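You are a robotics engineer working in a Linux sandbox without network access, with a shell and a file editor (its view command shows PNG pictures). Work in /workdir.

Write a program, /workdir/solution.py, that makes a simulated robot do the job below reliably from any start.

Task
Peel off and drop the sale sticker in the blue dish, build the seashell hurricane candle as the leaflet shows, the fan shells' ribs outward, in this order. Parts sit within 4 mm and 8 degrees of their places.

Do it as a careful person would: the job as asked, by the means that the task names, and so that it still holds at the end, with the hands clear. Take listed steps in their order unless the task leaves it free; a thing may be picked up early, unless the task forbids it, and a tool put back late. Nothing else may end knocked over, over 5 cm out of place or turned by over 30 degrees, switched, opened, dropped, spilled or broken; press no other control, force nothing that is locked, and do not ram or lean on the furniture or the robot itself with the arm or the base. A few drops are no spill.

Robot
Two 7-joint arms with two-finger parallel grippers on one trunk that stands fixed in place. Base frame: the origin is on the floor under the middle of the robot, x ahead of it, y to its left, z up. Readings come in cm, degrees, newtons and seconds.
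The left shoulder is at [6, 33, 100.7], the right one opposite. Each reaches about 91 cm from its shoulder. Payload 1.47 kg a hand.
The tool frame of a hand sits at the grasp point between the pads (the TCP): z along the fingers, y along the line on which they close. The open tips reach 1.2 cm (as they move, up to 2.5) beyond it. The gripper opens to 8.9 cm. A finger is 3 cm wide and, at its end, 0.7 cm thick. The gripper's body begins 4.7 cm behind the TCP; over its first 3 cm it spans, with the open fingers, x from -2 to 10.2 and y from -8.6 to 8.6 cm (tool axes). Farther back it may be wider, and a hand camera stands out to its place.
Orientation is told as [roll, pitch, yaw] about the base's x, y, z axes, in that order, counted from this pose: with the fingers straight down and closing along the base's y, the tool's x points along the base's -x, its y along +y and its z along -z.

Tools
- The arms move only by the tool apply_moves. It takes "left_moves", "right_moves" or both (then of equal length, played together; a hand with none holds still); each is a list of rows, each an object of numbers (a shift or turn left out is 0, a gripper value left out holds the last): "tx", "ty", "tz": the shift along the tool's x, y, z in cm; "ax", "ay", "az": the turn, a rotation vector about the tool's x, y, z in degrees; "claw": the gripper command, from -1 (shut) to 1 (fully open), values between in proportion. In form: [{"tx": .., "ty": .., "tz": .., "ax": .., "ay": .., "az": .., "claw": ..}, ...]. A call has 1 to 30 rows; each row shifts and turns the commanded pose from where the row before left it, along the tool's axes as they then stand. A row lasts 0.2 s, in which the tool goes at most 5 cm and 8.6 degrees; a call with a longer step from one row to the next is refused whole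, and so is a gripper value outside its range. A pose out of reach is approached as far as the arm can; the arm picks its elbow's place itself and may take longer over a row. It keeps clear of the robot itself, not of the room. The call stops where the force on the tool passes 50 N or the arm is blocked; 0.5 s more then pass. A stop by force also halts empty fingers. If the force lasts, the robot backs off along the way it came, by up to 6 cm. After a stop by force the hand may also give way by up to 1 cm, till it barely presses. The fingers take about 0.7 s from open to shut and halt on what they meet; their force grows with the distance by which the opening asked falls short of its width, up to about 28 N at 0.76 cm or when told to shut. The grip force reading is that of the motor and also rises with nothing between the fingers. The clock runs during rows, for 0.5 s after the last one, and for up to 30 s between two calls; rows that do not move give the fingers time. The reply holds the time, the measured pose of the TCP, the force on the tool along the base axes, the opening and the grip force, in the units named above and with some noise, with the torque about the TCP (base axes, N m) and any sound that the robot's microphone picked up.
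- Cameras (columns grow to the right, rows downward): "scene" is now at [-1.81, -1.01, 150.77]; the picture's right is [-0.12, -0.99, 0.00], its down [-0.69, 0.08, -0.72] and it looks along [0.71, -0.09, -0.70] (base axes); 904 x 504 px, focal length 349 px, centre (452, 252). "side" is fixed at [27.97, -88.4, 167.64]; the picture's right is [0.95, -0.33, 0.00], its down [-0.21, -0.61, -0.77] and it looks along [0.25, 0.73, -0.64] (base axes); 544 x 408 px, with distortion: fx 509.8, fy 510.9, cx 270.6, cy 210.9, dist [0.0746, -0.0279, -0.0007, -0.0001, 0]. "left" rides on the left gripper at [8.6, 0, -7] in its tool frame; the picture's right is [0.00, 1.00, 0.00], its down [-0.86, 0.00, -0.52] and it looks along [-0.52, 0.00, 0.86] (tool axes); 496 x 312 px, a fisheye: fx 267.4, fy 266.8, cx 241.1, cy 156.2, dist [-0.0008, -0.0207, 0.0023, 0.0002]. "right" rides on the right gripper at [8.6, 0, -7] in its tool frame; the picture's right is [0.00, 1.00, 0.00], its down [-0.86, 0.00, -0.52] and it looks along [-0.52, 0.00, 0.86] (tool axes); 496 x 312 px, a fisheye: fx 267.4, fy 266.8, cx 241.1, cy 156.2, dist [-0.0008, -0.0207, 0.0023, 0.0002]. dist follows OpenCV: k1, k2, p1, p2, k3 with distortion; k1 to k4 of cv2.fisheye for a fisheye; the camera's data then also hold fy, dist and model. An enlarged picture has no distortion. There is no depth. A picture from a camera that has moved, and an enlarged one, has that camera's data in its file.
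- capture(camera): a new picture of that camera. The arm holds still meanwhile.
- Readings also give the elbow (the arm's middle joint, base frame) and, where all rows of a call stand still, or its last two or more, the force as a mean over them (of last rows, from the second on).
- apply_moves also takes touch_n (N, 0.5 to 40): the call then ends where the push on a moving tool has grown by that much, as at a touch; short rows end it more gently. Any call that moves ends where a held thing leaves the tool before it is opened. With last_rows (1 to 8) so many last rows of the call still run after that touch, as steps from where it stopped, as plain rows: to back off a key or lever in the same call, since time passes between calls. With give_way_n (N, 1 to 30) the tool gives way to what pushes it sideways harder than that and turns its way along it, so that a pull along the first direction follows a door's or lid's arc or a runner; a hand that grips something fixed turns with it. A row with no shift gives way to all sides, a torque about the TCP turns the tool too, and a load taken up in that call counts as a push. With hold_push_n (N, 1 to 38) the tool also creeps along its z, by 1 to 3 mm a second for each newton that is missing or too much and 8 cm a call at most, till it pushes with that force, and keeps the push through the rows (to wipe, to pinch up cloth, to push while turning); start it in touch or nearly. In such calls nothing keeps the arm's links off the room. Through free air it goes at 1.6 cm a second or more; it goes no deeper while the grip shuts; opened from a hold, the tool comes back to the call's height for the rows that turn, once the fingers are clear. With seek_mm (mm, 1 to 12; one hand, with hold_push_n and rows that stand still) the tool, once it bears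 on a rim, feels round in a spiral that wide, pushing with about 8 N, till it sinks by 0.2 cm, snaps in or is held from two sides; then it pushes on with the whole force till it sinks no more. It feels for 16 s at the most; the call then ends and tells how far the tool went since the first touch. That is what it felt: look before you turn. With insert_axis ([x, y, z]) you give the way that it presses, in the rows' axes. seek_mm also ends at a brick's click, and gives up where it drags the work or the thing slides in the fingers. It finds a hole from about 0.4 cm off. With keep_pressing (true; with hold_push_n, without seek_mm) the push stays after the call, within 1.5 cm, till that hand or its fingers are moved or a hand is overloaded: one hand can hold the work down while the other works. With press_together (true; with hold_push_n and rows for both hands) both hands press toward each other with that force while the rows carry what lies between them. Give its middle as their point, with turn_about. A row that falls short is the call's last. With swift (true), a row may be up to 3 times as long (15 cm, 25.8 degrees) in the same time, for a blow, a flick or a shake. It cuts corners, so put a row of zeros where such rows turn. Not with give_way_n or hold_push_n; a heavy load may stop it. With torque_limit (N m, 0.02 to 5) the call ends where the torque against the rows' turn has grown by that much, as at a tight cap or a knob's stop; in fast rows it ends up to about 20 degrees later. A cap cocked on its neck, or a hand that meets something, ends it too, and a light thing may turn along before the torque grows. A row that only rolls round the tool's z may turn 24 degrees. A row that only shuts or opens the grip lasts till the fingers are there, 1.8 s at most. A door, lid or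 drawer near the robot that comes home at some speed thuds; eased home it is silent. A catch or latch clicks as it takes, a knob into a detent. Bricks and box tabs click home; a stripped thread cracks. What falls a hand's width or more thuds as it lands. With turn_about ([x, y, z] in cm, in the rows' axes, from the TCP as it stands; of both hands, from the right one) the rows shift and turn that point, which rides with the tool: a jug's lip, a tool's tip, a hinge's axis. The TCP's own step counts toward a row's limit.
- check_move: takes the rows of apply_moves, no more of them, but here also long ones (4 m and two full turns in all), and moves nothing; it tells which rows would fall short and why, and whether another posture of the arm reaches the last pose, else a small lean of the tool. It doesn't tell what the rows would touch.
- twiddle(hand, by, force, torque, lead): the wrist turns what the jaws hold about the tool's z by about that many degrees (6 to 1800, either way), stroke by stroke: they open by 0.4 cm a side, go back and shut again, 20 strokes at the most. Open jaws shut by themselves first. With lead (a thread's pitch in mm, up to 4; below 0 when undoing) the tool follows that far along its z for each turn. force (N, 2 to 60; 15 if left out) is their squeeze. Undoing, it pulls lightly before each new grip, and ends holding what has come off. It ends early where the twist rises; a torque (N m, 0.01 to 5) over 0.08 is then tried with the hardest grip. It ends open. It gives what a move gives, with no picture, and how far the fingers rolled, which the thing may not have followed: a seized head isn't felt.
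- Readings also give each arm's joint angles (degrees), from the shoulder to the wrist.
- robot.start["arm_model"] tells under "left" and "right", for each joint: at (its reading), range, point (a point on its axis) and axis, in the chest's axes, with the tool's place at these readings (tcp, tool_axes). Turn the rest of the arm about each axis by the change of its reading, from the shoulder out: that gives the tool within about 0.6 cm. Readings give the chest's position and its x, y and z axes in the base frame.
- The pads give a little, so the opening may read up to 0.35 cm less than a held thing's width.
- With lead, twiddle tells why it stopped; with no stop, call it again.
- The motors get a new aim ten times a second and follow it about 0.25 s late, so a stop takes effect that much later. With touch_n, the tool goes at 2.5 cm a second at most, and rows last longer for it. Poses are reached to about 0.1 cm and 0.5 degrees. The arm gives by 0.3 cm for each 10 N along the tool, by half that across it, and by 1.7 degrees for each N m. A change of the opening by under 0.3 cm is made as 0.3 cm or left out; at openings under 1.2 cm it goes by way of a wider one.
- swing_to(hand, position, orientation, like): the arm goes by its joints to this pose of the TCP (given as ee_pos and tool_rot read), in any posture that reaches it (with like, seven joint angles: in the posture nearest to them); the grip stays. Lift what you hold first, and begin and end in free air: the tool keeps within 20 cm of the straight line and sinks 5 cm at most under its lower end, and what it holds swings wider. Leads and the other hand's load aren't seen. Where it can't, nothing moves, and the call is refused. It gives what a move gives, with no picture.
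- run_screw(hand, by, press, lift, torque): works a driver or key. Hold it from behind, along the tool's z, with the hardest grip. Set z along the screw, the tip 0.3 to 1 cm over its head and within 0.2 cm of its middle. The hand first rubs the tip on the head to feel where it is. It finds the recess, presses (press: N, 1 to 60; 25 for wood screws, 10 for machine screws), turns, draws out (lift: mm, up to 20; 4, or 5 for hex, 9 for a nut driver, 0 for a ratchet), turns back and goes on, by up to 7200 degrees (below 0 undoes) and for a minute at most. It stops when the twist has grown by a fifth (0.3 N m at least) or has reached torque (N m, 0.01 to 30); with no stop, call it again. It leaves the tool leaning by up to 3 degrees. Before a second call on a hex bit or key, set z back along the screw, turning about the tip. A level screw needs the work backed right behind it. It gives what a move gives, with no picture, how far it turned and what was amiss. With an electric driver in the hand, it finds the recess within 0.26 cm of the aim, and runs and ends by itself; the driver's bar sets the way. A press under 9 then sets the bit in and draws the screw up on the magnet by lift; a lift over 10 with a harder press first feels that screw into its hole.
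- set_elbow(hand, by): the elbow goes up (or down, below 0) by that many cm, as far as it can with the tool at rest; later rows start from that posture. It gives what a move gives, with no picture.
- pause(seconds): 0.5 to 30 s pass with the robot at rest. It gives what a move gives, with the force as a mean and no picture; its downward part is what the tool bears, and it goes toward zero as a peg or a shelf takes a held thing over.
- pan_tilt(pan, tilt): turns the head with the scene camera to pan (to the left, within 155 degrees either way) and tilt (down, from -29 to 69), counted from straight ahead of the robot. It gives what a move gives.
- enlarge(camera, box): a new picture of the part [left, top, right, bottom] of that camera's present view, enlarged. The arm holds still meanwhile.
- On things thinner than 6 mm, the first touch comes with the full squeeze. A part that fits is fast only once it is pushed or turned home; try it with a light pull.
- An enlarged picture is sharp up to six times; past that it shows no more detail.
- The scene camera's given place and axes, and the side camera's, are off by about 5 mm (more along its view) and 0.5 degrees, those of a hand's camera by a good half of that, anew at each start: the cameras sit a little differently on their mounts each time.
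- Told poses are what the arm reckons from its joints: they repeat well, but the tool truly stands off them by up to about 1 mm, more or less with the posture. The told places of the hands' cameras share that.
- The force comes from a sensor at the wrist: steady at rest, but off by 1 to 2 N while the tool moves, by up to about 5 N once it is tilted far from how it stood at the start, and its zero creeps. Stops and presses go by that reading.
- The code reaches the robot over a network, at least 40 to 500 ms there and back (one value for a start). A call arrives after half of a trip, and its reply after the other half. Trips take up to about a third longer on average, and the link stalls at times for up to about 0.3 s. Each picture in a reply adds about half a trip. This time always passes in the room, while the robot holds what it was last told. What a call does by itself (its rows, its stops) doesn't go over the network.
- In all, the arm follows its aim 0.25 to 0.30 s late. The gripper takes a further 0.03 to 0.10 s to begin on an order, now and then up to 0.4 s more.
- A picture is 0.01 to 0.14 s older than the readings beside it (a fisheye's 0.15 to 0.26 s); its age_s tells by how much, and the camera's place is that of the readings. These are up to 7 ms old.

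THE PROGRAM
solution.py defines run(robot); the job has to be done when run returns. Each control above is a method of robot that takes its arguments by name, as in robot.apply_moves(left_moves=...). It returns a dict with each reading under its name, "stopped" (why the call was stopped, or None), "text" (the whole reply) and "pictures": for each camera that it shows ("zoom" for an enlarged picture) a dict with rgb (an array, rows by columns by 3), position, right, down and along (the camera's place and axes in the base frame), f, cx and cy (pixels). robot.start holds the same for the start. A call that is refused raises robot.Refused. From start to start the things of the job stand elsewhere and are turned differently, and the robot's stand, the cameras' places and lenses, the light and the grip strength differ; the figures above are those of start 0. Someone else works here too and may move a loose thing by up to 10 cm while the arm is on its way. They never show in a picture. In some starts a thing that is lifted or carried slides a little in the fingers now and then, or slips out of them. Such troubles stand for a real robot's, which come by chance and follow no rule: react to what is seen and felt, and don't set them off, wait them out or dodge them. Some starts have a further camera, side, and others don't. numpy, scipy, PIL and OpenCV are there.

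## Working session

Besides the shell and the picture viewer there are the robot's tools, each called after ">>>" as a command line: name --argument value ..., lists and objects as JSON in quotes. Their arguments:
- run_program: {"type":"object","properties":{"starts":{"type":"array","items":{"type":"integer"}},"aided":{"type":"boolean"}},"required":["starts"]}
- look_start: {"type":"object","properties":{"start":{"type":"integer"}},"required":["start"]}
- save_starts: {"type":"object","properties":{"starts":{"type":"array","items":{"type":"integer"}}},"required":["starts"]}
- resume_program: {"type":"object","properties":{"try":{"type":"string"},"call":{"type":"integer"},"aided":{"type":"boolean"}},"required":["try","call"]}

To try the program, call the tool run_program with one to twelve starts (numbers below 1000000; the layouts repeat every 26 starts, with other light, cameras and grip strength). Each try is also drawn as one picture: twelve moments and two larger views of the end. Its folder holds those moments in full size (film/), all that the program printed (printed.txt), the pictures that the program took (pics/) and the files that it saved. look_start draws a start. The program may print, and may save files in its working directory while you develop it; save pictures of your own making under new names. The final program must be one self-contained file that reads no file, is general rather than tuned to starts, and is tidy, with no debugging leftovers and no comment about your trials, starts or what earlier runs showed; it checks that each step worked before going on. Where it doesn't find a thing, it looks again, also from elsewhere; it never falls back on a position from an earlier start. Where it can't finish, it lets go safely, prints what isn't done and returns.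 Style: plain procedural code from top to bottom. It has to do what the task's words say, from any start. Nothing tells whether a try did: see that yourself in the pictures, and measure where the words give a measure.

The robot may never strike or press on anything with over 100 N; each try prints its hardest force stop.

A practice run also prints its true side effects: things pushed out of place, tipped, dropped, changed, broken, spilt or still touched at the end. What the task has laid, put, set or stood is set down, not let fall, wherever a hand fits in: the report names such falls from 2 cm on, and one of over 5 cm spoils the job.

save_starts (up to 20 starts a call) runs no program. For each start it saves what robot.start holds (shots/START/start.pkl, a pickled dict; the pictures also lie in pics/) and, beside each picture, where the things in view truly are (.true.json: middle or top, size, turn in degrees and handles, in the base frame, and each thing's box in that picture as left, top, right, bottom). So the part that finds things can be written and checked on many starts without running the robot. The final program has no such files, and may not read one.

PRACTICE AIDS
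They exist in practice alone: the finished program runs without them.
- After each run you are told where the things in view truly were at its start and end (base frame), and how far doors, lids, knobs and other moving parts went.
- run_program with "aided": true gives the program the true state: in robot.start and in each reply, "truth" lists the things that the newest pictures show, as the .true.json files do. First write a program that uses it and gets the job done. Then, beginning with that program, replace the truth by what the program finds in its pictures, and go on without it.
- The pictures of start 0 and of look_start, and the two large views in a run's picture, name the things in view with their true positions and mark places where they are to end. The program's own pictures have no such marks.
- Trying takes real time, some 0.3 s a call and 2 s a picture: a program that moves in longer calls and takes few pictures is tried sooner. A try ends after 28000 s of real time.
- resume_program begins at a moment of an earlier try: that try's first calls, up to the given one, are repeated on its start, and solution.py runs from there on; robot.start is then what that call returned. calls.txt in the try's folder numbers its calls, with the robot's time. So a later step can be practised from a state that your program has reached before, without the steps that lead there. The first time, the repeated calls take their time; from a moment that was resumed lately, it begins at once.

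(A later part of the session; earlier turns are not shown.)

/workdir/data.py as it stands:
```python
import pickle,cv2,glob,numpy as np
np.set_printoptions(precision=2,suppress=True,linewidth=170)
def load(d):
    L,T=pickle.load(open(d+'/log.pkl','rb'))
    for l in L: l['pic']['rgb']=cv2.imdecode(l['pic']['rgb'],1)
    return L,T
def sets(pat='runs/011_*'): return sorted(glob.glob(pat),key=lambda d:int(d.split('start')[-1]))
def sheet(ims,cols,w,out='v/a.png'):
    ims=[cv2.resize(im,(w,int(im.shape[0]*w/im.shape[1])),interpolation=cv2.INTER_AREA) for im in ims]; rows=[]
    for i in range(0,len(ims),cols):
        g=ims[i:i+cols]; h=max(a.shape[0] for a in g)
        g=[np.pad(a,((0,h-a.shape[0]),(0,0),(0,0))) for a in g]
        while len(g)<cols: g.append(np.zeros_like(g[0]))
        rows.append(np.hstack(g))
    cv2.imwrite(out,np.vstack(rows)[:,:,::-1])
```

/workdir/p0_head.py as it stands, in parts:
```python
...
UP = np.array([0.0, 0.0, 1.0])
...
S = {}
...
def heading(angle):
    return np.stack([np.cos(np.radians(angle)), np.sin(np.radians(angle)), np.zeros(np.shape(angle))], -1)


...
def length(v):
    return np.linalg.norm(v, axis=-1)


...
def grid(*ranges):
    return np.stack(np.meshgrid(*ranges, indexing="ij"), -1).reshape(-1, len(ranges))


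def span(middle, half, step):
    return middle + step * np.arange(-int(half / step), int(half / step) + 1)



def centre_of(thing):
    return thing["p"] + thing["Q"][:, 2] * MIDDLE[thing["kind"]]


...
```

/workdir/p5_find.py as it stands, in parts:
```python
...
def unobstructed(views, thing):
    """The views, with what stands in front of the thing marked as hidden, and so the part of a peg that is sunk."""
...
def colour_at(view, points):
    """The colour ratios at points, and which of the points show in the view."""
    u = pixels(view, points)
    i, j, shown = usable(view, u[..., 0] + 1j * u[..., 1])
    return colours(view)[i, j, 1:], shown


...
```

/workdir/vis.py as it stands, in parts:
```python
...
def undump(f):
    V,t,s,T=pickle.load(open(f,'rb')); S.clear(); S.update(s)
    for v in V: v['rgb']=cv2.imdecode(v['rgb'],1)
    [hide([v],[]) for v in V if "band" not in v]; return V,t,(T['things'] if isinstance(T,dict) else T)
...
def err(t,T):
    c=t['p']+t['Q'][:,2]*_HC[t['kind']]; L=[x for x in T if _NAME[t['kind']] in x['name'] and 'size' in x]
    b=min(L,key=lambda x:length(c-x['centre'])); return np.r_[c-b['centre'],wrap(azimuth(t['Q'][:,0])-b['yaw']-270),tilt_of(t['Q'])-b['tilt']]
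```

```bash
cd /workdir; for s in 3 6; do echo == $s; grep -v "sight\|jaws left 0" runs/019_start$s/log.txt | tail -n +14 | cut -c1-150 | head -75; done
```

```text
== 3
 150   held 0.58 before err[ 0.02 -0.01 -0.03] t0/3 after err[ 0.03  0.01 -0.05] t2/3 #12
 156   lower 3 True high 0.05 touch
 157   jaws right 6.8 -> 6.83 foot 92.25 err[0.09 0.05 0.05] t0/1 F [0.7, -0.3, 1.1]
 158 PICK call 92 left fan  [61.3 23.4 94.8] tilt 0 -> 1 side 270 (0, 3.1, 0, 0.65, 0) cost -0.1
 162    ELBOW right [-11.98, -32.1, 124.41] [-10.22, -27.21, 125.0] 1.3 s None
 189   held 0.50 before err[-0.08  0.2   0.05] t0/2 yaw1 after err[-0.11  0.31  0.06] t1/2 yaw2 #15
 194   held 0.48 before err[-0.08  0.33  0.03] t0/2 yaw2 after err[-0.08  0.31  0.04] t0/2 yaw3 #16
 199   lower 3 False high 0.80 touch
 202   lower 4 True high -0.03 touch
 203   jaws left 2.2 -> 2.17 foot 93.37 err[-0.04 -0.28 -0.03] t0/3 yaw3 F [0.0, 0.3, 0.6]
 207   in_place fan True 0.76 off [0.02 0.05 0.05] tilt 2 seat err[ 0.01 -0.19  0.  ] t0/0 yaw-0 #17
 207 PICK call 134 left fan  [61.3  6.6 94.8] tilt 0 -> 2 side 90 (0, 3.1, 0, 0.65, 0) cost -1.0
 231   held 0.60 before err[0.13 0.02 0.08] t0/1 yaw-2 after err[ 0.16 -0.04  0.08] t5/1 yaw-1 #20
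 236   held 0.54 before err[ 0.1  -0.14 -0.03] t0/5 yaw-1 after err[ 0.13 -0.14 -0.05] t1/5 yaw-0 #21
 243   lower 3 True high 0.08 touch
 244   jaws left 2.2 -> 2.17 foot 93.48 err[ 0.08 -0.17 -0.02] t0/6 yaw-0 F [-0.2, 0.4, 0.6]
 248   in_place fan True 0.70 off [-0.05 -0.02  0.12] tilt 2 seat err[ 0.07 -0.02  0.  ] t0/0 yaw-0 #22
 248 PICK call 172 left fan  [61.3 17.8 94.8] tilt 0 -> 3 side 90 (0, 3.1, 0, 0.65, 0) cost -0.6
 271   held 0.55 before err[-0.18  0.02  0.09] t0/1 yaw-2 after err[-0.16 -0.07  0.13] t1/1 yaw-2 #25
 276   held 0.57 before err[-0.15 -0.08  0.03] t0/2 yaw-3 after err[-0.13 -0.09  0.05] t4/2 yaw-3 #26
 283   lower 3 True high -0.07 
 284   jaws left 2.2 -> 2.17 foot 93.33 err[-0.    0.05 -0.17] t0/5 yaw-3 F [0.2, 0.2, 0.6]
 289   in_place fan True 0.68 off [ 0.13 -0.1   0.07] tilt 1 seat err[-0.11  0.06  0.  ] t0/0 yaw-0 #27
 289 PICK call 210 left fan  [61.3 12.2 94.8] tilt 0 -> 0 side 270 (0, 3.1, 0, 0.65, 0) cost -0.5
 315   held 0.67 before err[0.13 0.1  0.04] t0/2 yaw2 after err[ 0.08  0.12 -0.01] t2/2 yaw1 #30
 320   held 0.59 before err[ 0.02  0.17 -0.01] t0/1 yaw1 after err[ 0.07  0.18 -0.03] t2/1 yaw0 #31
 327   lower 3 True high 0.11 touch
 328   jaws left 2.2 -> 2.17 foot 93.51 err[-0.11 -0.15  0.01] t0/3 yaw0 F [0.0, 0.5, 0.7]
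 332   in_place fan False 0.73 off [0.1  0.02 0.  ] tilt 2 seat err[-0.1  -0.12  0.  ] t0/0 yaw1 #32
 332 TROUBLE RuntimeError: the fan doesn't sit right ['run', 'step', 'transfer', 'place', 'check']
 359   in_place fan True 0.76 off [-0.    0.06 -0.01] tilt 1 seat err[ 0.1  -0.14  0.  ] t0/0 yaw0 #33
 359   in_place fan True 0.76 off [-0.16 -0.05  0.08] tilt 1 seat err[0.24 0.03 0.  ] t0/0 yaw0 #34
 359   in_place fan False 0.56 off [ 0.03 -0.2   0.03] tilt 2 seat err[0.07 0.16 0.  ] t0/0 yaw0 #35
 359   in_place fan False 0.50 off [0.06 0.   0.04] tilt 3 seat err[ 0.04 -0.01  0.  ] t0/0 yaw0 #36
 394  search di 0.72 [46 21 93] ca 0.84 [47  8 96] ch 0.62 [ 60 -39 100] gl 0.72 [ 51 -21  96] sp 0.52 [59 30 94] sp 0.46 [52  9 95] sp 0.41 [71 12 94
 425  search [1, 2]
 444  search [1, 2]
 474  search [1, 2, 3]
 495  search [1, 2, 3]
 514  search [1, 2, 3]
 535  search [1, 2, 3]
 557  search [1, 2, 3]
 588  search [1, 2, 3, 0]
 588 PICK call 356 right spiral  [51.9  9.2 95. ] tilt 0 -> 7 side 30 (0, 2.75, 0, 0.8, 0) cost 0.2
 604   jaws right 0 -> 2.06  F [0.3, 0.4, 0.0]
 615   held 0.61 before err[-0.11  0.03 -0.05] t0/0 after err[-0.1   0.06 -0.07] t1/0 #59
 620   held 0.62 before err[-0.09  0.11  0.01] t0/1 after err[-0.03  0.1  -0.03] t1/1 #60
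 627   lower 3 True high 0.08 touch
 628   jaws right 3.2 -> 3.18 foot 93.48 err[ 0.08 -0.14  0.08] t0/1 F [0.4, 0.3, -0.1]
 632   in_place spiral True 0.67 off [0.06 0.04 0.04] tilt 0 seat err[ 0.06 -0.13  0.  ] t0/0 #61
 632 PICK call 393 left spiral  [58.7 29.9 93.8] tilt 0 -> 4 side 300 (0, 2.75, 0, 0.8, 0) cost 1.2
 667   held 0.57 before err[-0.05  0.1   0.02] t0/0 after err[-0.04  0.1  -0.01] t1/0 #64
 672   held 0.52 before err[0.04 0.06 0.02] t0/0 after err[ 0.08  0.07 -0.01] t0/0 #65
 679   lower 3 True high 0.06 touch
 680   jaws left 3.2 -> 3.25 foot 93.46 err[-0.03 -0.18  0.06] t0/0 F [0.2, 0.3, 0.4]
 685   in_place spiral True 0.55 off [-0.04  0.08  0.13] tilt 1 seat err[-0.02 -0.17  0.  ] t0/0 #66
 685 PICK call 432 left spiral  [66.2 12.3 93.8] tilt 0 -> 6 side 0 (0, 2.75, 0, 0.8, 0) cost 0.4
 710   held 0.51 before err[0.05 0.14 0.05] t0/0 after err[-0.01  0.13 -0.01] t1/0 #69
 715   held 0.54 before err[ 0.02  0.08 -0.03] t0/1 after err[ 0.06  0.09 -0.05] t1/1 #70
 722   lower 3 True high 0.07 touch
 724   jaws left 3.2 -> 3.18 foot 93.47 err[-0.   -0.14  0.07] t0/1 F [0.2, 0.6, 0.7]
 728   in_place spiral True 0.61 off [0.   0.03 0.1 ] tilt 1 seat err[-0.12 -0.05  0.  ] t0/0 #71
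 728 PICK call 469 left spiral  [71.2 12.2 93.8] tilt 0 -> 5 side 285 (0, 2.75, 0, 0.8, -12) cost 3.0
 752   held 0.35 before err[ 0.06 -0.02 -0.02] t0/0 after err[ 0.12 -0.01 -0.05] t0/0 #74
 757   held 0.37 before err[ 0.19 -0.02 -0.06] t0/0 after err[ 0.17 -0.01 -0.1 ] t0/0 #75
 764   lower 3 True high 0.10 touch
 765   jaws left 3.2 -> 3.25 foot 93.50 err[-0.06 -0.06  0.1 ] t0/1 F [0.5, 0.8, 0.9]
 770   in_place spiral True 0.54 off [0.01 0.03 0.1 ] tilt 1 seat err[-0.06 -0.03  0.  ] t0/0 #76
 770 PICK call 506 right glass  [ 50.7 -21.2  96.2] tilt 0 -> 8 side 90 (0, 5.4, 0, 0.7, 0) cost 3.8
 795   jaws right 0 -> 5.56  F [0.2, 0.3, -0.3]
 803   held 0.65 before err[0.05 0.1  0.03] t0/0 after err[ 0.24  0.06 -0.01] t1/0 #79
 809   held 0.60 before err[ 0.2  -0.02 -0.02] t0/0 after err[ 0.21 -0.01  0.01] t1/0 #80
 816   lower 3 True high 0.04 touch
 817   jaws right 6.8 -> 6.79 foot 93.44 err[ 0.21 -0.02  0.04] t0/1 F [0.4, 0.3, -0.2]
 821   in_place glass True 0.70 off [-0.02 -0.02  0.04] tilt 0 seat err[ 0.1  -0.03  0.  ] t0/0 #81
== 6
 141   held 0.55 before err[-0.19 -0.18  0.04] t0/9 after err[ 0.02 -0.13  0.01] t8/9 #11
 144   held 0.58 before err[-0.03 -0.03 -0.02] t0/1 after err[-0.07 -0.01 -0.01] t1/1 #12
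 149   lower 3 True high 0.02 touch
 150   jaws right 6.8 -> 6.83 foot 92.22 err[-0.01  0.06  0.02] t0/1 F [0.3, 0.1, 0.1]
 151 PICK call 94 left fan  [61.3 11.6 94.8] tilt 0 -> 0 side 270 (0, 3.1, 0, 0.65, 0) cost -0.2
 181   held 0.66 before err[-0.12  0.05  0.02] t0/1 yaw0 after err[-0.02  0.08 -0.01] t2/1 yaw1 #15
 185   held 0.60 before err[ 0.06  0.03 -0.  ] t0/1 yaw1 after err[ 0.07  0.03 -0.01] t0/1 yaw1 #16
 191   lower 3 True high 0.03 touch
 192   jaws left 2.2 -> 2.16 foot 93.43 err[-0.12  0.01  0.03] t0/0 yaw1 F [0.2, -0.1, 0.1]
 196   in_place fan False 0.69 off [ 0.15 -0.03 -0.03] tilt 3 seat err[-0.16  0.07  0.  ] t0/0 yaw-0 #17
 196 TROUBLE RuntimeError: the fan doesn't sit right ['run', 'step', 'transfer', 'place', 'check']
 220   in_place fan False 0.51 off [ 0.09 -0.09  0.09] tilt 4 seat err[-0.18  0.03  0.  ] t0/0 yaw-0 #18
 253  search di 0.74 [46 29 93] ca 0.85 [47 13 96] ch 0.61 [ 61 -35 100] gl 0.74 [ 46 -14  96] fa 0.63 [61 17 95] fa 0.62 [61 29 95] fa 0.60 [61 23 95
 283  search []
 302  search []
 329  search []
 348  search []
 368  search []
 386  search []
 406  search []
 436  search []
 455  search []
 474  search []
 474 PICK call 262 left fan  [61.2 17.3 94.8] tilt 0 -> 0 side 270 (0, 3.1, 0, 0.65, 0) cost -0.0
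 500    STOP row 5 (left hand): the force on the tool changed by as much [([58.59, -1.08, 102.71], [0.6, 0.0, 1.5])]
 502 TROUBLE RuntimeError: the left hand stopped on its way: stopped in row 5 (left hand): the force on the tool changed by as much as was asked; the 
 512   held 0.64 before err[0.   0.04 0.  ] t0/1 yaw-0 after err[-0.01  0.11 -0.05] t2/1 yaw1 #45
 518   lower 3 True high 0.06 touch
 519   jaws left 2.2 -> 2.16 foot 92.26 err[ 0.13 -0.02  0.06] t0/1 yaw0 F [0.5, -0.3, 0.6]
 572  search di 0.75 [46 29 93] ca 0.86 [47 13 96] ch 0.61 [ 61 -35 100] gl 0.74 [ 46 -14  96] fa 0.66 [61 17 95] fa 0.64 [61 28 95] fa 0.62 [61 23 95
 602  search []
 621  search []
 648  search []
 668  search []
 688  search []
 706  search []
 726  search []
 756  search []
 776  search []
 794  search []
 794 PICK call 421 left fan  [61.1 17.3 94.8] tilt 0 -> 3 side 90 (0, 3.1, 0, 0.65, 0) cost 0.1
 822   held 0.48 before err[ 0.07 -0.1   0.07] t0/2 yaw-3 after err[-0.11 -0.14  0.07] t3/2 yaw-2 #72
 826   held 0.53 before err[-0.14 -0.19  0.07] t0/1 yaw-2 after err[-0.13 -0.17  0.09] t0/1 yaw-1 #73
 832   lower 3 True high -0.04 touch
 833   jaws left 2.2 -> 2.16 foot 93.36 err[-0.1   0.13 -0.04] t0/2 yaw-0 F [0.8, -0.2, 0.3]
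 837   in_place fan True 0.69 off [-0.   -0.1  -0.03] tilt 2 seat err[0.02 0.08 0.  ] t0/0 yaw1 #74
 837 PICK call 460 left fan  [61.2 28.5 94.8] tilt 0 -> 2 side 90 (0, 3.1, 0, 0.65, 0) cost -0.8
 858   held 0.56 before err[ 0.   -0.07  0.01] t0/1 yaw-2 after err[ 0.09 -0.16 -0.  ] t2/1 yaw-2 #77
 862   held 0.47 before err[ 0.08 -0.23 -0.03] t0/2 yaw-2 after err[ 0.1  -0.23 -0.06] t0/2 yaw-2 #78
 868   lower 3 True high 0.07 touch
 869   jaws left 2.2 -> 2.16 foot 93.47 err[ 0.18 -0.01  0.07] t0/2 yaw-3 F [0.9, -0.1, 0.4]
 872   in_place fan True 0.66 off [-0.07 -0.02 -0.  ] tilt 2 seat err[ 0.19 -0.04  0.  ] t0/0 yaw0 #79
 872 PICK call 498 left fan  [61.2 22.9 94.8] tilt 0 -> 0 side 270 (0, 3.1, 0, 0.65, 0) cost -0.7
 895    STOP row 5 (left hand): the force on the tool changed by as much [([58.75, -1.0, 102.79], [1.0, 0.0, 1.2])]
 897 TROUBLE RuntimeError: the left hand stopped on its way: stopped in row 5 (left hand): the force on the tool changed by as much as was asked; the 
 906   held 0.72 before err[-0.02  0.03  0.06] t0/1 yaw1 after err[-0.06  0.07  0.02] t3/1 yaw0 #82
 911   lower 3 True high 0.07 touch
 912   jaws left 2.2 -> 2.16 foot 92.27 err[ 0.11 -0.05  0.07] t0/2 yaw0 F [1.0, 0.0, 0.4]
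 918 END ['fan', 'fan', 'spiral', 'spiral', 'spiral', 'spiral', 'glass', 'candle', 'chimney'] troubles 99 cpu 54
```

```bash
cd /workdir && cat > t15.py <<'E'
from vis import *
for f in sorted(glob.glob('runs/01[89]_start*/*_in.pkl')):
    V,t,T=undump(f)
    if t['kind']!='fan': continue
    e=err(t,T); unobstructed(V,t)
    core = centre_of(t) + grid(span(0.1, 0.3, 0.15), span(0, 0.6, 0.15), span(0.3, 0.6, 0.15)) @ t["Q"].T
    wax=S['bed']['p']+heading(np.arange(0,360,10))*3.5+1.2*UP
    o=[]
    for v in V:
        r,sh=colour_at(v,core); w,ws=colour_at(v,wax)
        if sh.any(): 
            m=np.median(r[sh],0); n=np.median(w[ws],0) if ws.any() else np.zeros(2); o.append('%s %s wax %s p%.2f'%(v['camera'][0],m,n,m[0]-.45*m[1]))
    print(f[5:-7],'OK ' if length(e[:3])<.7 else 'BAD',*o)
E
python t15.py | awk 'NR%2==0 || /BAD/' | cut -c1-150
```

```text
018_start0/d027 OK  l [0.36 0.28] wax [0.22 0.47] p0.23
018_start0/d042 OK  l [0.21 0.42] wax [0.16 0.38] p0.02
018_start3/d021 BAD l [0.21 0.47] wax [0.2  0.47] p-0.01 s [0.14 0.41] wax [0.15 0.42] p-0.05
018_start3/d028 OK  l [0.33 0.27] wax [0.2  0.48] p0.20 s [0.34 0.26] wax [0.14 0.29] p0.23
018_start3/d042 OK  l [0.38 0.32] wax [0.16 0.38] p0.23 s [0.14 0.32] wax [0.11 0.38] p0.00
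018_start3/d073 BAD r [0.12 0.36] wax [0.1  0.34] p-0.05 s [0.05 0.29] wax [0.06 0.3 ] p-0.08
018_start3/d074 OK  r [0.27 0.22] wax [0.16 0.35] p0.17 s [0.27 0.2 ] wax [0.07 0.3 ] p0.18
018_start3/d076 OK  r [0.15 0.31] wax [0.1  0.34] p0.01 s [0.13 0.31] wax [0.06 0.3 ] p-0.01
018_start5/d027 OK  l [0.21 0.37] wax [0.15 0.4 ] p0.04
018_start5/d030 OK  r [0.27 0.23] wax [0.12 0.38] p0.17 s [0.3  0.23] wax [0.09 0.3 ] p0.20
018_start5/d042 BAD l [0.18 0.45] wax [0.16 0.42] p-0.02 s [0.21 0.45] wax [0.17 0.4 ] p0.00
018_start5/d050 BAD l [0.19 0.48] wax [0.16 0.41] p-0.02
018_start5/d055 OK  r [0.27 0.24] wax [0.12 0.38] p0.16 s [0.3  0.23] wax [0.09 0.3 ] p0.20
018_start5/d056 BAD r [0.13 0.36] wax [0.13 0.39] p-0.03 s [0.14 0.32] wax [0.09 0.3 ] p-0.01
018_start5/d057 BAD r [0.18 0.45] wax [0.13 0.39] p-0.02 s [0.09 0.3 ] wax [0.09 0.3 ] p-0.05
018_start6/d022 OK  r [0.12 0.21] wax [0.11 0.33] p0.02 s [0.09 0.21] wax [0.   0.17] p-0.01
018_start6/d040 OK  l [0.33 0.33] wax [0.13 0.36] p0.18 s [0.32 0.29] wax [0.09 0.34] p0.19
018_start6/d047 OK  r [0.22 0.3 ] wax [0.11 0.33] p0.09 s [0.14 0.28] wax [0.   0.22] p0.01
019_start1/d026 OK  l [0.33 0.29] wax [0.1  0.34] p0.20 s [0.13 0.3 ] wax [0.08 0.35] p-0.00
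019_start1/d053 OK  l [0.37 0.39] wax [0.15 0.42] p0.19 s [0.27 0.3 ] wax [0.13 0.4 ] p0.13
019_start3/d017 OK  l [0.41 0.4 ] wax [0.19 0.44] p0.23 s [0.32 0.36] wax [0.14 0.41] p0.16
019_start3/d027 OK  l [0.34 0.35] wax [0.18 0.4 ] p0.19 s [0.3  0.29] wax [0.1  0.37] p0.17
019_start3/d033 OK  r [0.24 0.24] wax [0.11 0.35] p0.13 s [0.2 0.2] wax [0.02 0.26] p0.12
019_start3/d035 OK  r [0.21 0.39] wax [0.11 0.35] p0.04 s [0.12 0.19] wax [0.02 0.26] p0.04
019_start5/d018 OK  l [0.41 0.43] wax [0.19 0.47] p0.21 s [0.39 0.39] wax [0.19 0.44] p0.22
019_start6/d017 OK  l [0.35 0.32] wax [0.14 0.38] p0.21 s [0.14 0.33] wax [0.1  0.39] p-0.00
019_start6/d074 OK  l [0.33 0.34] wax [0.18 0.45] p0.17 s [0.31 0.32] wax [0.12 0.4 ] p0.17
```

```bash
cd /workdir && cat mk.sh && wc -l p*.py && cat p0_head.py p1_shapes.py p2_vision.py
```

```text
#!/bin/bash
cd /workdir; cat p[0-9]_*.py > solution.py; [ "$1" = dev ] && cat dev.py >> solution.py; python -m py_compile solution.py && wc -l solution.py
   77 p0_head.py
  120 p1_shapes.py
  154 p2_vision.py
  123 p3_world.py
  145 p4_move.py
  401 p5_find.py
  133 p6_plan.py
  377 p7_job.py
 1530 total
"""Seashell hurricane candle: peel the sticker, then set fans, spirals, glass, candle and chimney.

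Lengths are in cm and angles in degrees, in the robot's base frame. A thing is a dict with its kind,
its foot point "p" and its axes "Q" (the third column points from the foot to the top).
"""
import cv2
import numpy as np
from scipy.ndimage import map_coordinates, maximum_filter
from scipy.optimize import least_squares
from scipy.spatial.transform import Rotation

UP = np.array([0.0, 0.0, 1.0])
COUNTER, BOARD, RACK, BED_FLOOR, WAX = 91.0, 92.2, 93.2, 93.4, 94.6
SHOULDER = {"left": np.array([6, 33, 100.7]), "right": np.array([6, -33, 100.7])}
LENS, LENS_AXIS = np.array([8.6, 0, -7]), np.array([-0.517, 0, 0.856])
MIDDLE = {"bed": 1.2, "laden bed": 1.2, "board": 0, "dish": 1, "fan": 2.6, "spiral": 2.8, "glass": 4, "candle": 3.75, "chimney": 8}
S = {}


# ---------------------------------------------------------------- geometry

def turn(vector):
    return Rotation.from_rotvec(np.radians(vector)).as_matrix()


def yawed(angle):
    return turn(np.multiply.outer(angle, UP))


def heading(angle):
    return np.stack([np.cos(np.radians(angle)), np.sin(np.radians(angle)), np.zeros(np.shape(angle))], -1)


def azimuth(v):
    return np.degrees(np.arctan2(v[..., 1], v[..., 0]))


def wrap(angle, period=360):
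    return (angle + period / 2) % period - period / 2


def length(v):
    return np.linalg.norm(v, axis=-1)


def unit(v):
    return v / (length(v)[..., None] + 1e-9)


def tilt_of(Q):
    return np.degrees(np.arccos(np.clip(Q[..., 2, 2], -1, 1)))


def leaning(towards, tilt):
    return yawed(towards) @ turn(np.multiply.outer(tilt, [0, 1, 0]))


def grid(*ranges):
    return np.stack(np.meshgrid(*ranges, indexing="ij"), -1).reshape(-1, len(ranges))


def span(middle, half, step):
    return middle + step * np.arange(-int(half / step), int(half / step) + 1)



def centre_of(thing):
    return thing["p"] + thing["Q"][:, 2] * MIDDLE[thing["kind"]]


def carried(thing, p, Q):
    """A thing that is given in the axes Q at p, in the base frame."""
    return dict(thing, p=p + Q @ thing["p"], Q=Q @ thing["Q"])


def relative(thing, p, Q):
    return dict(thing, p=(thing["p"] - p) @ Q, Q=Q.T @ thing["Q"])

# ---------------------------------------------------------------- outlines of the things
# An outline is rows of (point, tangent) in the thing's own axes; the tangent's length is its weight.

def circle(x, y, z, r, n):
    u = heading(np.arange(n) * 360 / n)
    return np.hstack([u * r + [x, y, z], np.cross(UP, u) * 6.28 * r / n])


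def polyline(corners, step):
    rows = []
    for a, b in zip(np.array(corners[:-1], float), np.array(corners[1:], float)):
        n = max(1, round(length(b - a) / step))
        rows += [np.r_[a + (b - a) * (i + 0.5) / n, (b - a) / n] for i in range(n)]
    return np.array(rows)


def rectangle(x0, x1, y0, y1, z, step):
    return polyline([(x0, y0, z), (x1, y0, z), (x1, y1, z), (x0, y1, z), (x0, y0, z)], step)


def wire(*parts):
    rows = np.vstack(parts)
    return lambda eye: (rows[None, :, :3], rows[None, :, 3:])


def lathe(profile, step, creases=(), belly=None):
    """Outline of a solid of revolution, given as (radius, height) corners, for eyes in its own axes."""
    sides = polyline([(r, 0, h) for r, h in profile], step)
    sides = np.repeat(sides[abs(sides[:, 5]) > 1e-6], 2, axis=0)
    hand = np.resize([1, -1], len(sides))
    rings = []
    for i in range(1, len(profile) - 1):
        (r0, h0), (r, h), (r1, h1) = profile[i - 1:i + 2]
        n = max(6, round(6.28 * r / step))
        rings += [(r, h, 6.28 * (k + 0.5) / n, 6.28 * r / n, h - h0, r0 - r, h1 - h, r - r1, i in creases) for k in range(n)]
    r, h, angle, arc, out0, up0, out1, up1, crease = np.array(rings).T

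    def outline(eye):
        v = unit(eye - [0, 0, profile[-1][1] / 2])
        across, along, phase = length(v[:, :2])[:, None] + 1e-6, v[:, 2:], np.arctan2(v[:, 1:2], v[:, :1])
        c = sides[:, 3] / sides[:, 5] * along / across
        a = np.hstack([hand * np.arccos(np.clip(c, -1, 1)), np.broadcast_to(angle, (len(v), len(r)))]) + phase
        front0, front1 = out0 * across * np.cos(angle) + up0 * along > 0, out1 * across * np.cos(angle) + up1 * along > 0
        shown = np.hstack([abs(c) < 1, np.where(crease > 0, front0 | front1, front0 ^ front1)])
        x, y, radius = np.cos(a), np.sin(a), np.r_[sides[:, 0], r]
        P = np.stack([x * radius, y * radius, np.broadcast_to(np.r_[sides[:, 2], h], a.shape)], -1)
        flare, around = np.r_[sides[:, 3], 0 * r], np.r_[0 * hand, arc]
        T = np.stack([x * flare - y * around, y * flare + x * around, np.broadcast_to(np.r_[sides[:, 5], 0 * r], a.shape)], -1)
        if belly:
            d = [0, 0, belly[1]] - P
            depth = np.einsum("nki,ni->nk", d, v)
            shown &= (depth < 0.6) | ((d * d).sum(-1) - depth ** 2 > belly[0] ** 2)
        return P, T * shown[..., None]
    return outline


REVERSED = [1, 1, 1, -1, -1, -1]


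def bed_outline():
    parts = [circle(0, 0, 1.2, 2.9, 36)]
    for k in range(4):
        parts.append(circle(*heading(45 + 90 * k)[:2] * 4.6, 1.2, 0.66, 12))
        slot = rectangle(4.135, 5.065, -0.865, 0.865, 1.2, 0.4)
        parts.append((slot.reshape(-1, 3) @ yawed(90 * k).T).reshape(-1, 6))
    return wire(circle(0, 0, 1.2, 5.89, 72), np.vstack(parts) * REVERSED)


def open_fingers_outline():
    one = np.vstack([polyline([(-1.43, 4.44, -2.37), (-1.43, 4.44, 0.83)], 0.2), polyline([(-1.2, 4.44, 1.03), (1, 4.44, 1.03)], 0.2),
                     polyline([(1.65, 4.69, 0.86), (1.65, 5.06, 0.86)], 0.06), polyline([(1.65, 5.09, 0.88), (1.65, 5.09, 0.08)], 0.1)])
    return wire(one, one * [1, -1, 1, 1, -1, 1] * REVERSED)


def beaker(radius, wall, height, step):
    """A clear vessel: a dark rim, and fainter sides and foot."""
    n = round(6.28 * radius / step)
    rings = wire(circle(0, 0, height, radius, n), circle(0, 0, height, radius - wall, n), circle(0, 0, 0, radius, n) * [1, 1, 1, .8, .8, .8])
    sides = lathe([(0, 0), (radius, 0), (radius, height), (0, height)], step)

    def outline(eye):
        (P, T), count = sides(eye), 2 * round(height / step)
        return [np.concatenate([a[:, :count], np.repeat(b, len(eye), 0)], 1) for a, b in zip((P, T), rings(eye))]
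    return outline


def fan_outline():
    """The blade's rim and the peg; the bulge of the ribbed side (+x) shows only from the side."""
    half = [(0.8, 1.96), (1.75, 2.6), (1.89, 2.95), (1.68, 3.63), (0.95, 4.19), (0, 4.35)]
    rim = polyline([(-0.28, y, h) for y, h in half + [(-y, h) for y, h in half[-2::-1]]], 0.3)
    bulge = polyline([(0.6 - 0.18 * y * y, y, 3) for y in np.linspace(-1.75, 1.75, 7)], 0.3)
    posts = [polyline([(x, y, 0), (x, y, 1.6)], 0.4) for x in (-0.4, 0.4) for y in (-0.8, 0.8)]
    peg = np.vstack(posts + [rectangle(-0.4, 0.4, -0.8, 0.8, 0, 0.4)])
    rows, outward = np.vstack([rim, bulge, peg]), unit(np.cross(rim[:, 3:], [1, 0, 0]))

    def outline(eye):
        v = unit(eye - [0, 0, 2.6])
        points = np.repeat(rows[None, :, :3], len(v), 0)
        points[:, :len(rim), 0] += 0.3 * np.clip(-10 * (v @ outward.T) * v[:, :1], 0, 1)
        in_front = (peg[:, 0] * v[:, :1] > 0) & (abs(peg[:, 0]) > 0.39) | (peg[:, 1] * v[:, 1:2] > 0) & (abs(peg[:, 1]) > 0.79)
        weight = np.hstack([np.ones((len(v), len(rim))), np.repeat(np.clip(1.3 - 2.5 * abs(v[:, :1]), 0, 1), len(bulge), 1), 0.6 * in_front])
        return points, rows[:, 3:] * weight[..., None]
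    return outline


RACK_HOLES = [np.array([1.5, 12.7 + 5.6 * k, 0]) for k in range(4)]
OUTLINE = {
    "bed": bed_outline(),
    "base": lathe([(0, -1.15), (7.5, -1.15), (7.5, 0.4), (0, 0.4)], 0.8, creases=(2,)),
    "fingers": open_fingers_outline(),
    "board": wire(rectangle(-11.2, 11.2, -32.9, 32.9, 0, 2) * [1, 1, 1, .3, .3, .3], polyline([(9, 10.3, 1), (-1, 10.3, 1), (-1, 31.9, 1), (9, 31.9, 1)], 1.5) * [1, 1, 1, .4, .4, .4],
                  *[circle(x, y, 1, 0.66, 12) for x, y, _ in RACK_HOLES]),
    "spiral": lathe([(0, 0), (0.57, 0.12), (0.58, 1.6), (1.02, 2.6), (0.92, 3.3), (0, 5.6)], 0.4, creases=(2,), belly=(0.95, 2.8)),
    "candle": lathe([(0, 0), (2.25, 0), (2.25, 6.72), (2.12, 6.85), (0.08, 6.85), (0.08, 7.5), (0, 7.5)], 0.5, creases=(3,)),
    "fan": fan_outline(),
    "glass": beaker(2.77, 0.23, 6.2, 0.6),
    "chimney": beaker(6.36, 0.22, 12, 1),
}


# ---------------------------------------------------------------- pictures and outline matching

FINE = (0.15, 0.15, 0.08, 0.08, 0.04, 0.04, 0.04, 0.04)
BROAD = (0.4, 0.3, 0.25, 0.2) + FINE


def camera_pose(view, correction=None):
    c = S["correction"][view["camera"]] if correction is None else correction
    axes = np.array([view["right"], view["down"], view["along"]]).T
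    return view["position"] + axes @ c[:3], axes @ turn(c[3:])


def pixels(view, points, correction=None):
    eye, axes = camera_pose(view, correction)
    q = (points - eye) @ axes
    return view["f"] * q[..., :2] / q[..., 2:] + [view["cx"], view["cy"]]


def on_level(view, uv, z):
    """Where the rays through pixels meet the level z."""
    eye, axes = camera_pose(view)
    ray = np.concatenate([(uv - [view["cx"], view["cy"]]) / view["f"], np.ones_like(uv[..., :1])], -1) @ axes.T
    return eye + ray * (z - eye[2]) / ray[..., 2:]


def scale_of(view):
    return view["f"] / length(view["aim"] - view["position"])


def colours(view):
    """Log brightness and two log colour ratios (red to green, green to blue), which shadows change little."""
    if "colours" not in view:
        log = np.log(cv2.GaussianBlur(view["rgb"].astype(np.float32), (0, 0), max(0.8, 0.025 * scale_of(view))) + 8)
        view["colours"] = log @ np.float32([[.3, 1, 0], [.6, -1, 1], [.1, 0, -1]])
    return view["colours"]


def edge_map(view, blur):
    """Edge direction as a doubled angle; its size is near 1 on a clean edge and near 0 on grain."""
    if blur not in view:
        image = colours(view) * np.float32([1, 5, 3.5])
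        gx, gy = cv2.Sobel(image, -1, 1, 0), cv2.Sobel(image, -1, 0, 1)
        tensor = np.dstack([(gx * gx - gy * gy).sum(2), (2 * gx * gy).sum(2), (gx * gx + gy * gy).sum(2)])
        tensor = cv2.GaussianBlur(tensor, (0, 0), max(0.6, blur * scale_of(view)))
        view[blur] = (tensor[..., 0] + 1j * tensor[..., 1]) / (tensor[..., 2] + 1.5 * np.median(tensor[..., 2]))
    return view[blur]


def projected(kind, view, p, Q, correction=None):
    """Outline points and tangents as complex pixels, and the points in the base frame, for a batch of poses."""
    eye, axes = camera_pose(view, correction)
    P, T = OUTLINE[kind](np.einsum("ni,nij->nj", eye - p, Q))
    if view["band"]:
        z = P @ Q[:, 2, :, None] + p[:, 2, None, None]
        T = T * (z > view["band"][0]) * (z < view["band"][1])
    M = np.swapaxes(Q, 1, 2) @ axes
    X, D = P @ M + ((p - eye) @ axes)[:, None], T @ M
    u = (X[..., 0] + 1j * X[..., 1]) / X[..., 2]
    return view["f"] * u + view["cx"] + 1j * view["cy"], D[..., 0] + 1j * D[..., 1] - u * D[..., 2]


def usable(view, u):
    rows, cols = view["rgb"].shape[:2]
    i, j = np.rint(u.imag).astype(int), np.rint(u.real).astype(int)
    inside = (i > 1) & (i < rows - 2) & (j > 1) & (j < cols - 2)
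    i, j = i * inside, j * inside
    return i, j, inside & ~view["hidden"][i, j]


def agreement(kind, views, p, Q, blur):
    """How well the outline lies on edges at each pose, from about 0 (chance) to 1."""
    total, weight = np.zeros(len(p)), np.full(len(p), 1e-6)
    for view in views:
        for a in range(0, len(p), 1000):
            u, t = projected(kind, view, p[a:a + 1000], Q[a:a + 1000])
            i, j, ok = usable(view, u)
            size = abs(t)
            total[a:a + 1000] -= ((edge_map(view, blur)[i, j] * np.conj(t * t)).real * ok / (size + 1e-6)).sum(1)
            weight[a:a + 1000] += (size * (0.35 + 0.65 * ok)).sum(1)
    return total / weight


def settle(thing, views, shift, twist, blurs=FINE, axes=np.eye(3)):
    """Improves a pose by trying poses round it; shift and twist give the spread to expect along the axes."""
    kind, middle = thing["kind"], MIDDLE[thing["kind"]] * UP
    centre, freedom = centre_of(thing), np.r_[shift, twist]
    mean, spread, noise = np.zeros(6), np.eye(6), np.random.default_rng(0)

    def poses(trial):
        Q = turn((trial * freedom)[..., 3:] @ axes.T) @ thing["Q"]
        return centre + (trial * freedom)[..., :3] @ axes.T - Q @ middle, Q

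    for blur in blurs:
        trial = np.vstack([mean, noise.multivariate_normal(mean, spread, 300)])
        score = agreement(kind, views, *poses(trial), blur) - 0.003 * (trial ** 2).sum(1)
        best = trial[np.argsort(-score)[:20]]
        mean, spread = best.mean(0), 0.9 * np.cov(best.T) + 0.15 * spread
    p, Q = poses(mean)
    return dict(thing, p=p, Q=Q, score=agreement(kind, views, p[None], Q[None], blurs[-1])[0])


def peaks(kind, views, p, Q, blur, count=1, measure=agreement):
    """The best of many poses, no two of them at the same place."""
    score = measure(kind, views, p, Q, blur)
    centres, found = p + Q[:, :, 2] * MIDDLE[kind], []
    for _ in range(min(count, len(p))):
        k = score.argmax()
        found.append(dict(kind=kind, p=p[k], Q=Q[k], score=score[k]))
        score = np.where(length((centres - centres[k])[:, :2]) < 1.5, -1, score)
    return found


def upright(x, y, z, yaw=(0,)):
    poses = grid(x, y, z, yaw)
    return poses[:, :3], yawed(poses[:, 3])


def steps_to_dark(view, thing, reach):
    """For each outline point, the steepest step from bright (on its left) to dark within reach (cm)."""
    u, t = (a[0] for a in projected(thing["kind"], view, thing["p"][None], thing["Q"][None]))
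    normal = 1j * t / abs(t)
    steps = np.linspace(-1, 1, 41) * max(4, reach * scale_of(view))
    line = u[:, None] + normal[:, None] * steps
    bright = map_coordinates(np.exp(colours(view)[..., 0]), [line.imag, line.real], order=1) + 1
    fall = -np.gradient(bright, axis=1)
    chosen = (fall / bright if thing["kind"] == "fingers" else fall).argmax(1)
    fall *= abs(steps - steps[chosen][:, None]) < 3.5
    top = fall.max(1, keepdims=True)
    near = np.clip(fall - 0.6 * top, 0, None)
    edge = u + normal * (near @ steps) / (near.sum(1) + 1e-9)
    return edge, normal * (usable(view, u)[2] & (top[:, 0] > 0.25 * np.median(top)))


def snap(thing, view, reaches, freedom, calibrate=False):
    """Fits the thing's pose, or else the camera's mounting, to steps in brightness. Freedom: 3 shifts, 3 turns."""
    def placed(x):
        if calibrate:
            return thing, x * freedom
        return dict(thing, p=thing["p"] + (x * freedom)[:3], Q=turn((x * freedom)[3:]) @ thing["Q"]), None

    def gaps(x):
        t, correction = placed(x)
        return ((projected(t["kind"], view, t["p"][None], t["Q"][None], correction)[0][0] - edge) * np.conj(normal)).real

    x = S["correction"][view["camera"]] / freedom if calibrate else np.zeros(6)
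    for reach in reaches:
        edge, normal = steps_to_dark(view, placed(x)[0], reach)
        for _ in range(4):
            weight = 1 / np.hypot(1, gaps(x) / (0.15 * reach * scale_of(view) + 0.3))
            x = least_squares(lambda x: np.r_[gaps(x) * weight, x], x, max_nfev=3).x
        if calibrate:
            S["correction"][view["camera"]] = x * freedom
    return dict(placed(x)[0], score=np.mean((abs(gaps(x)) < 1.5) & (normal != 0)))
```

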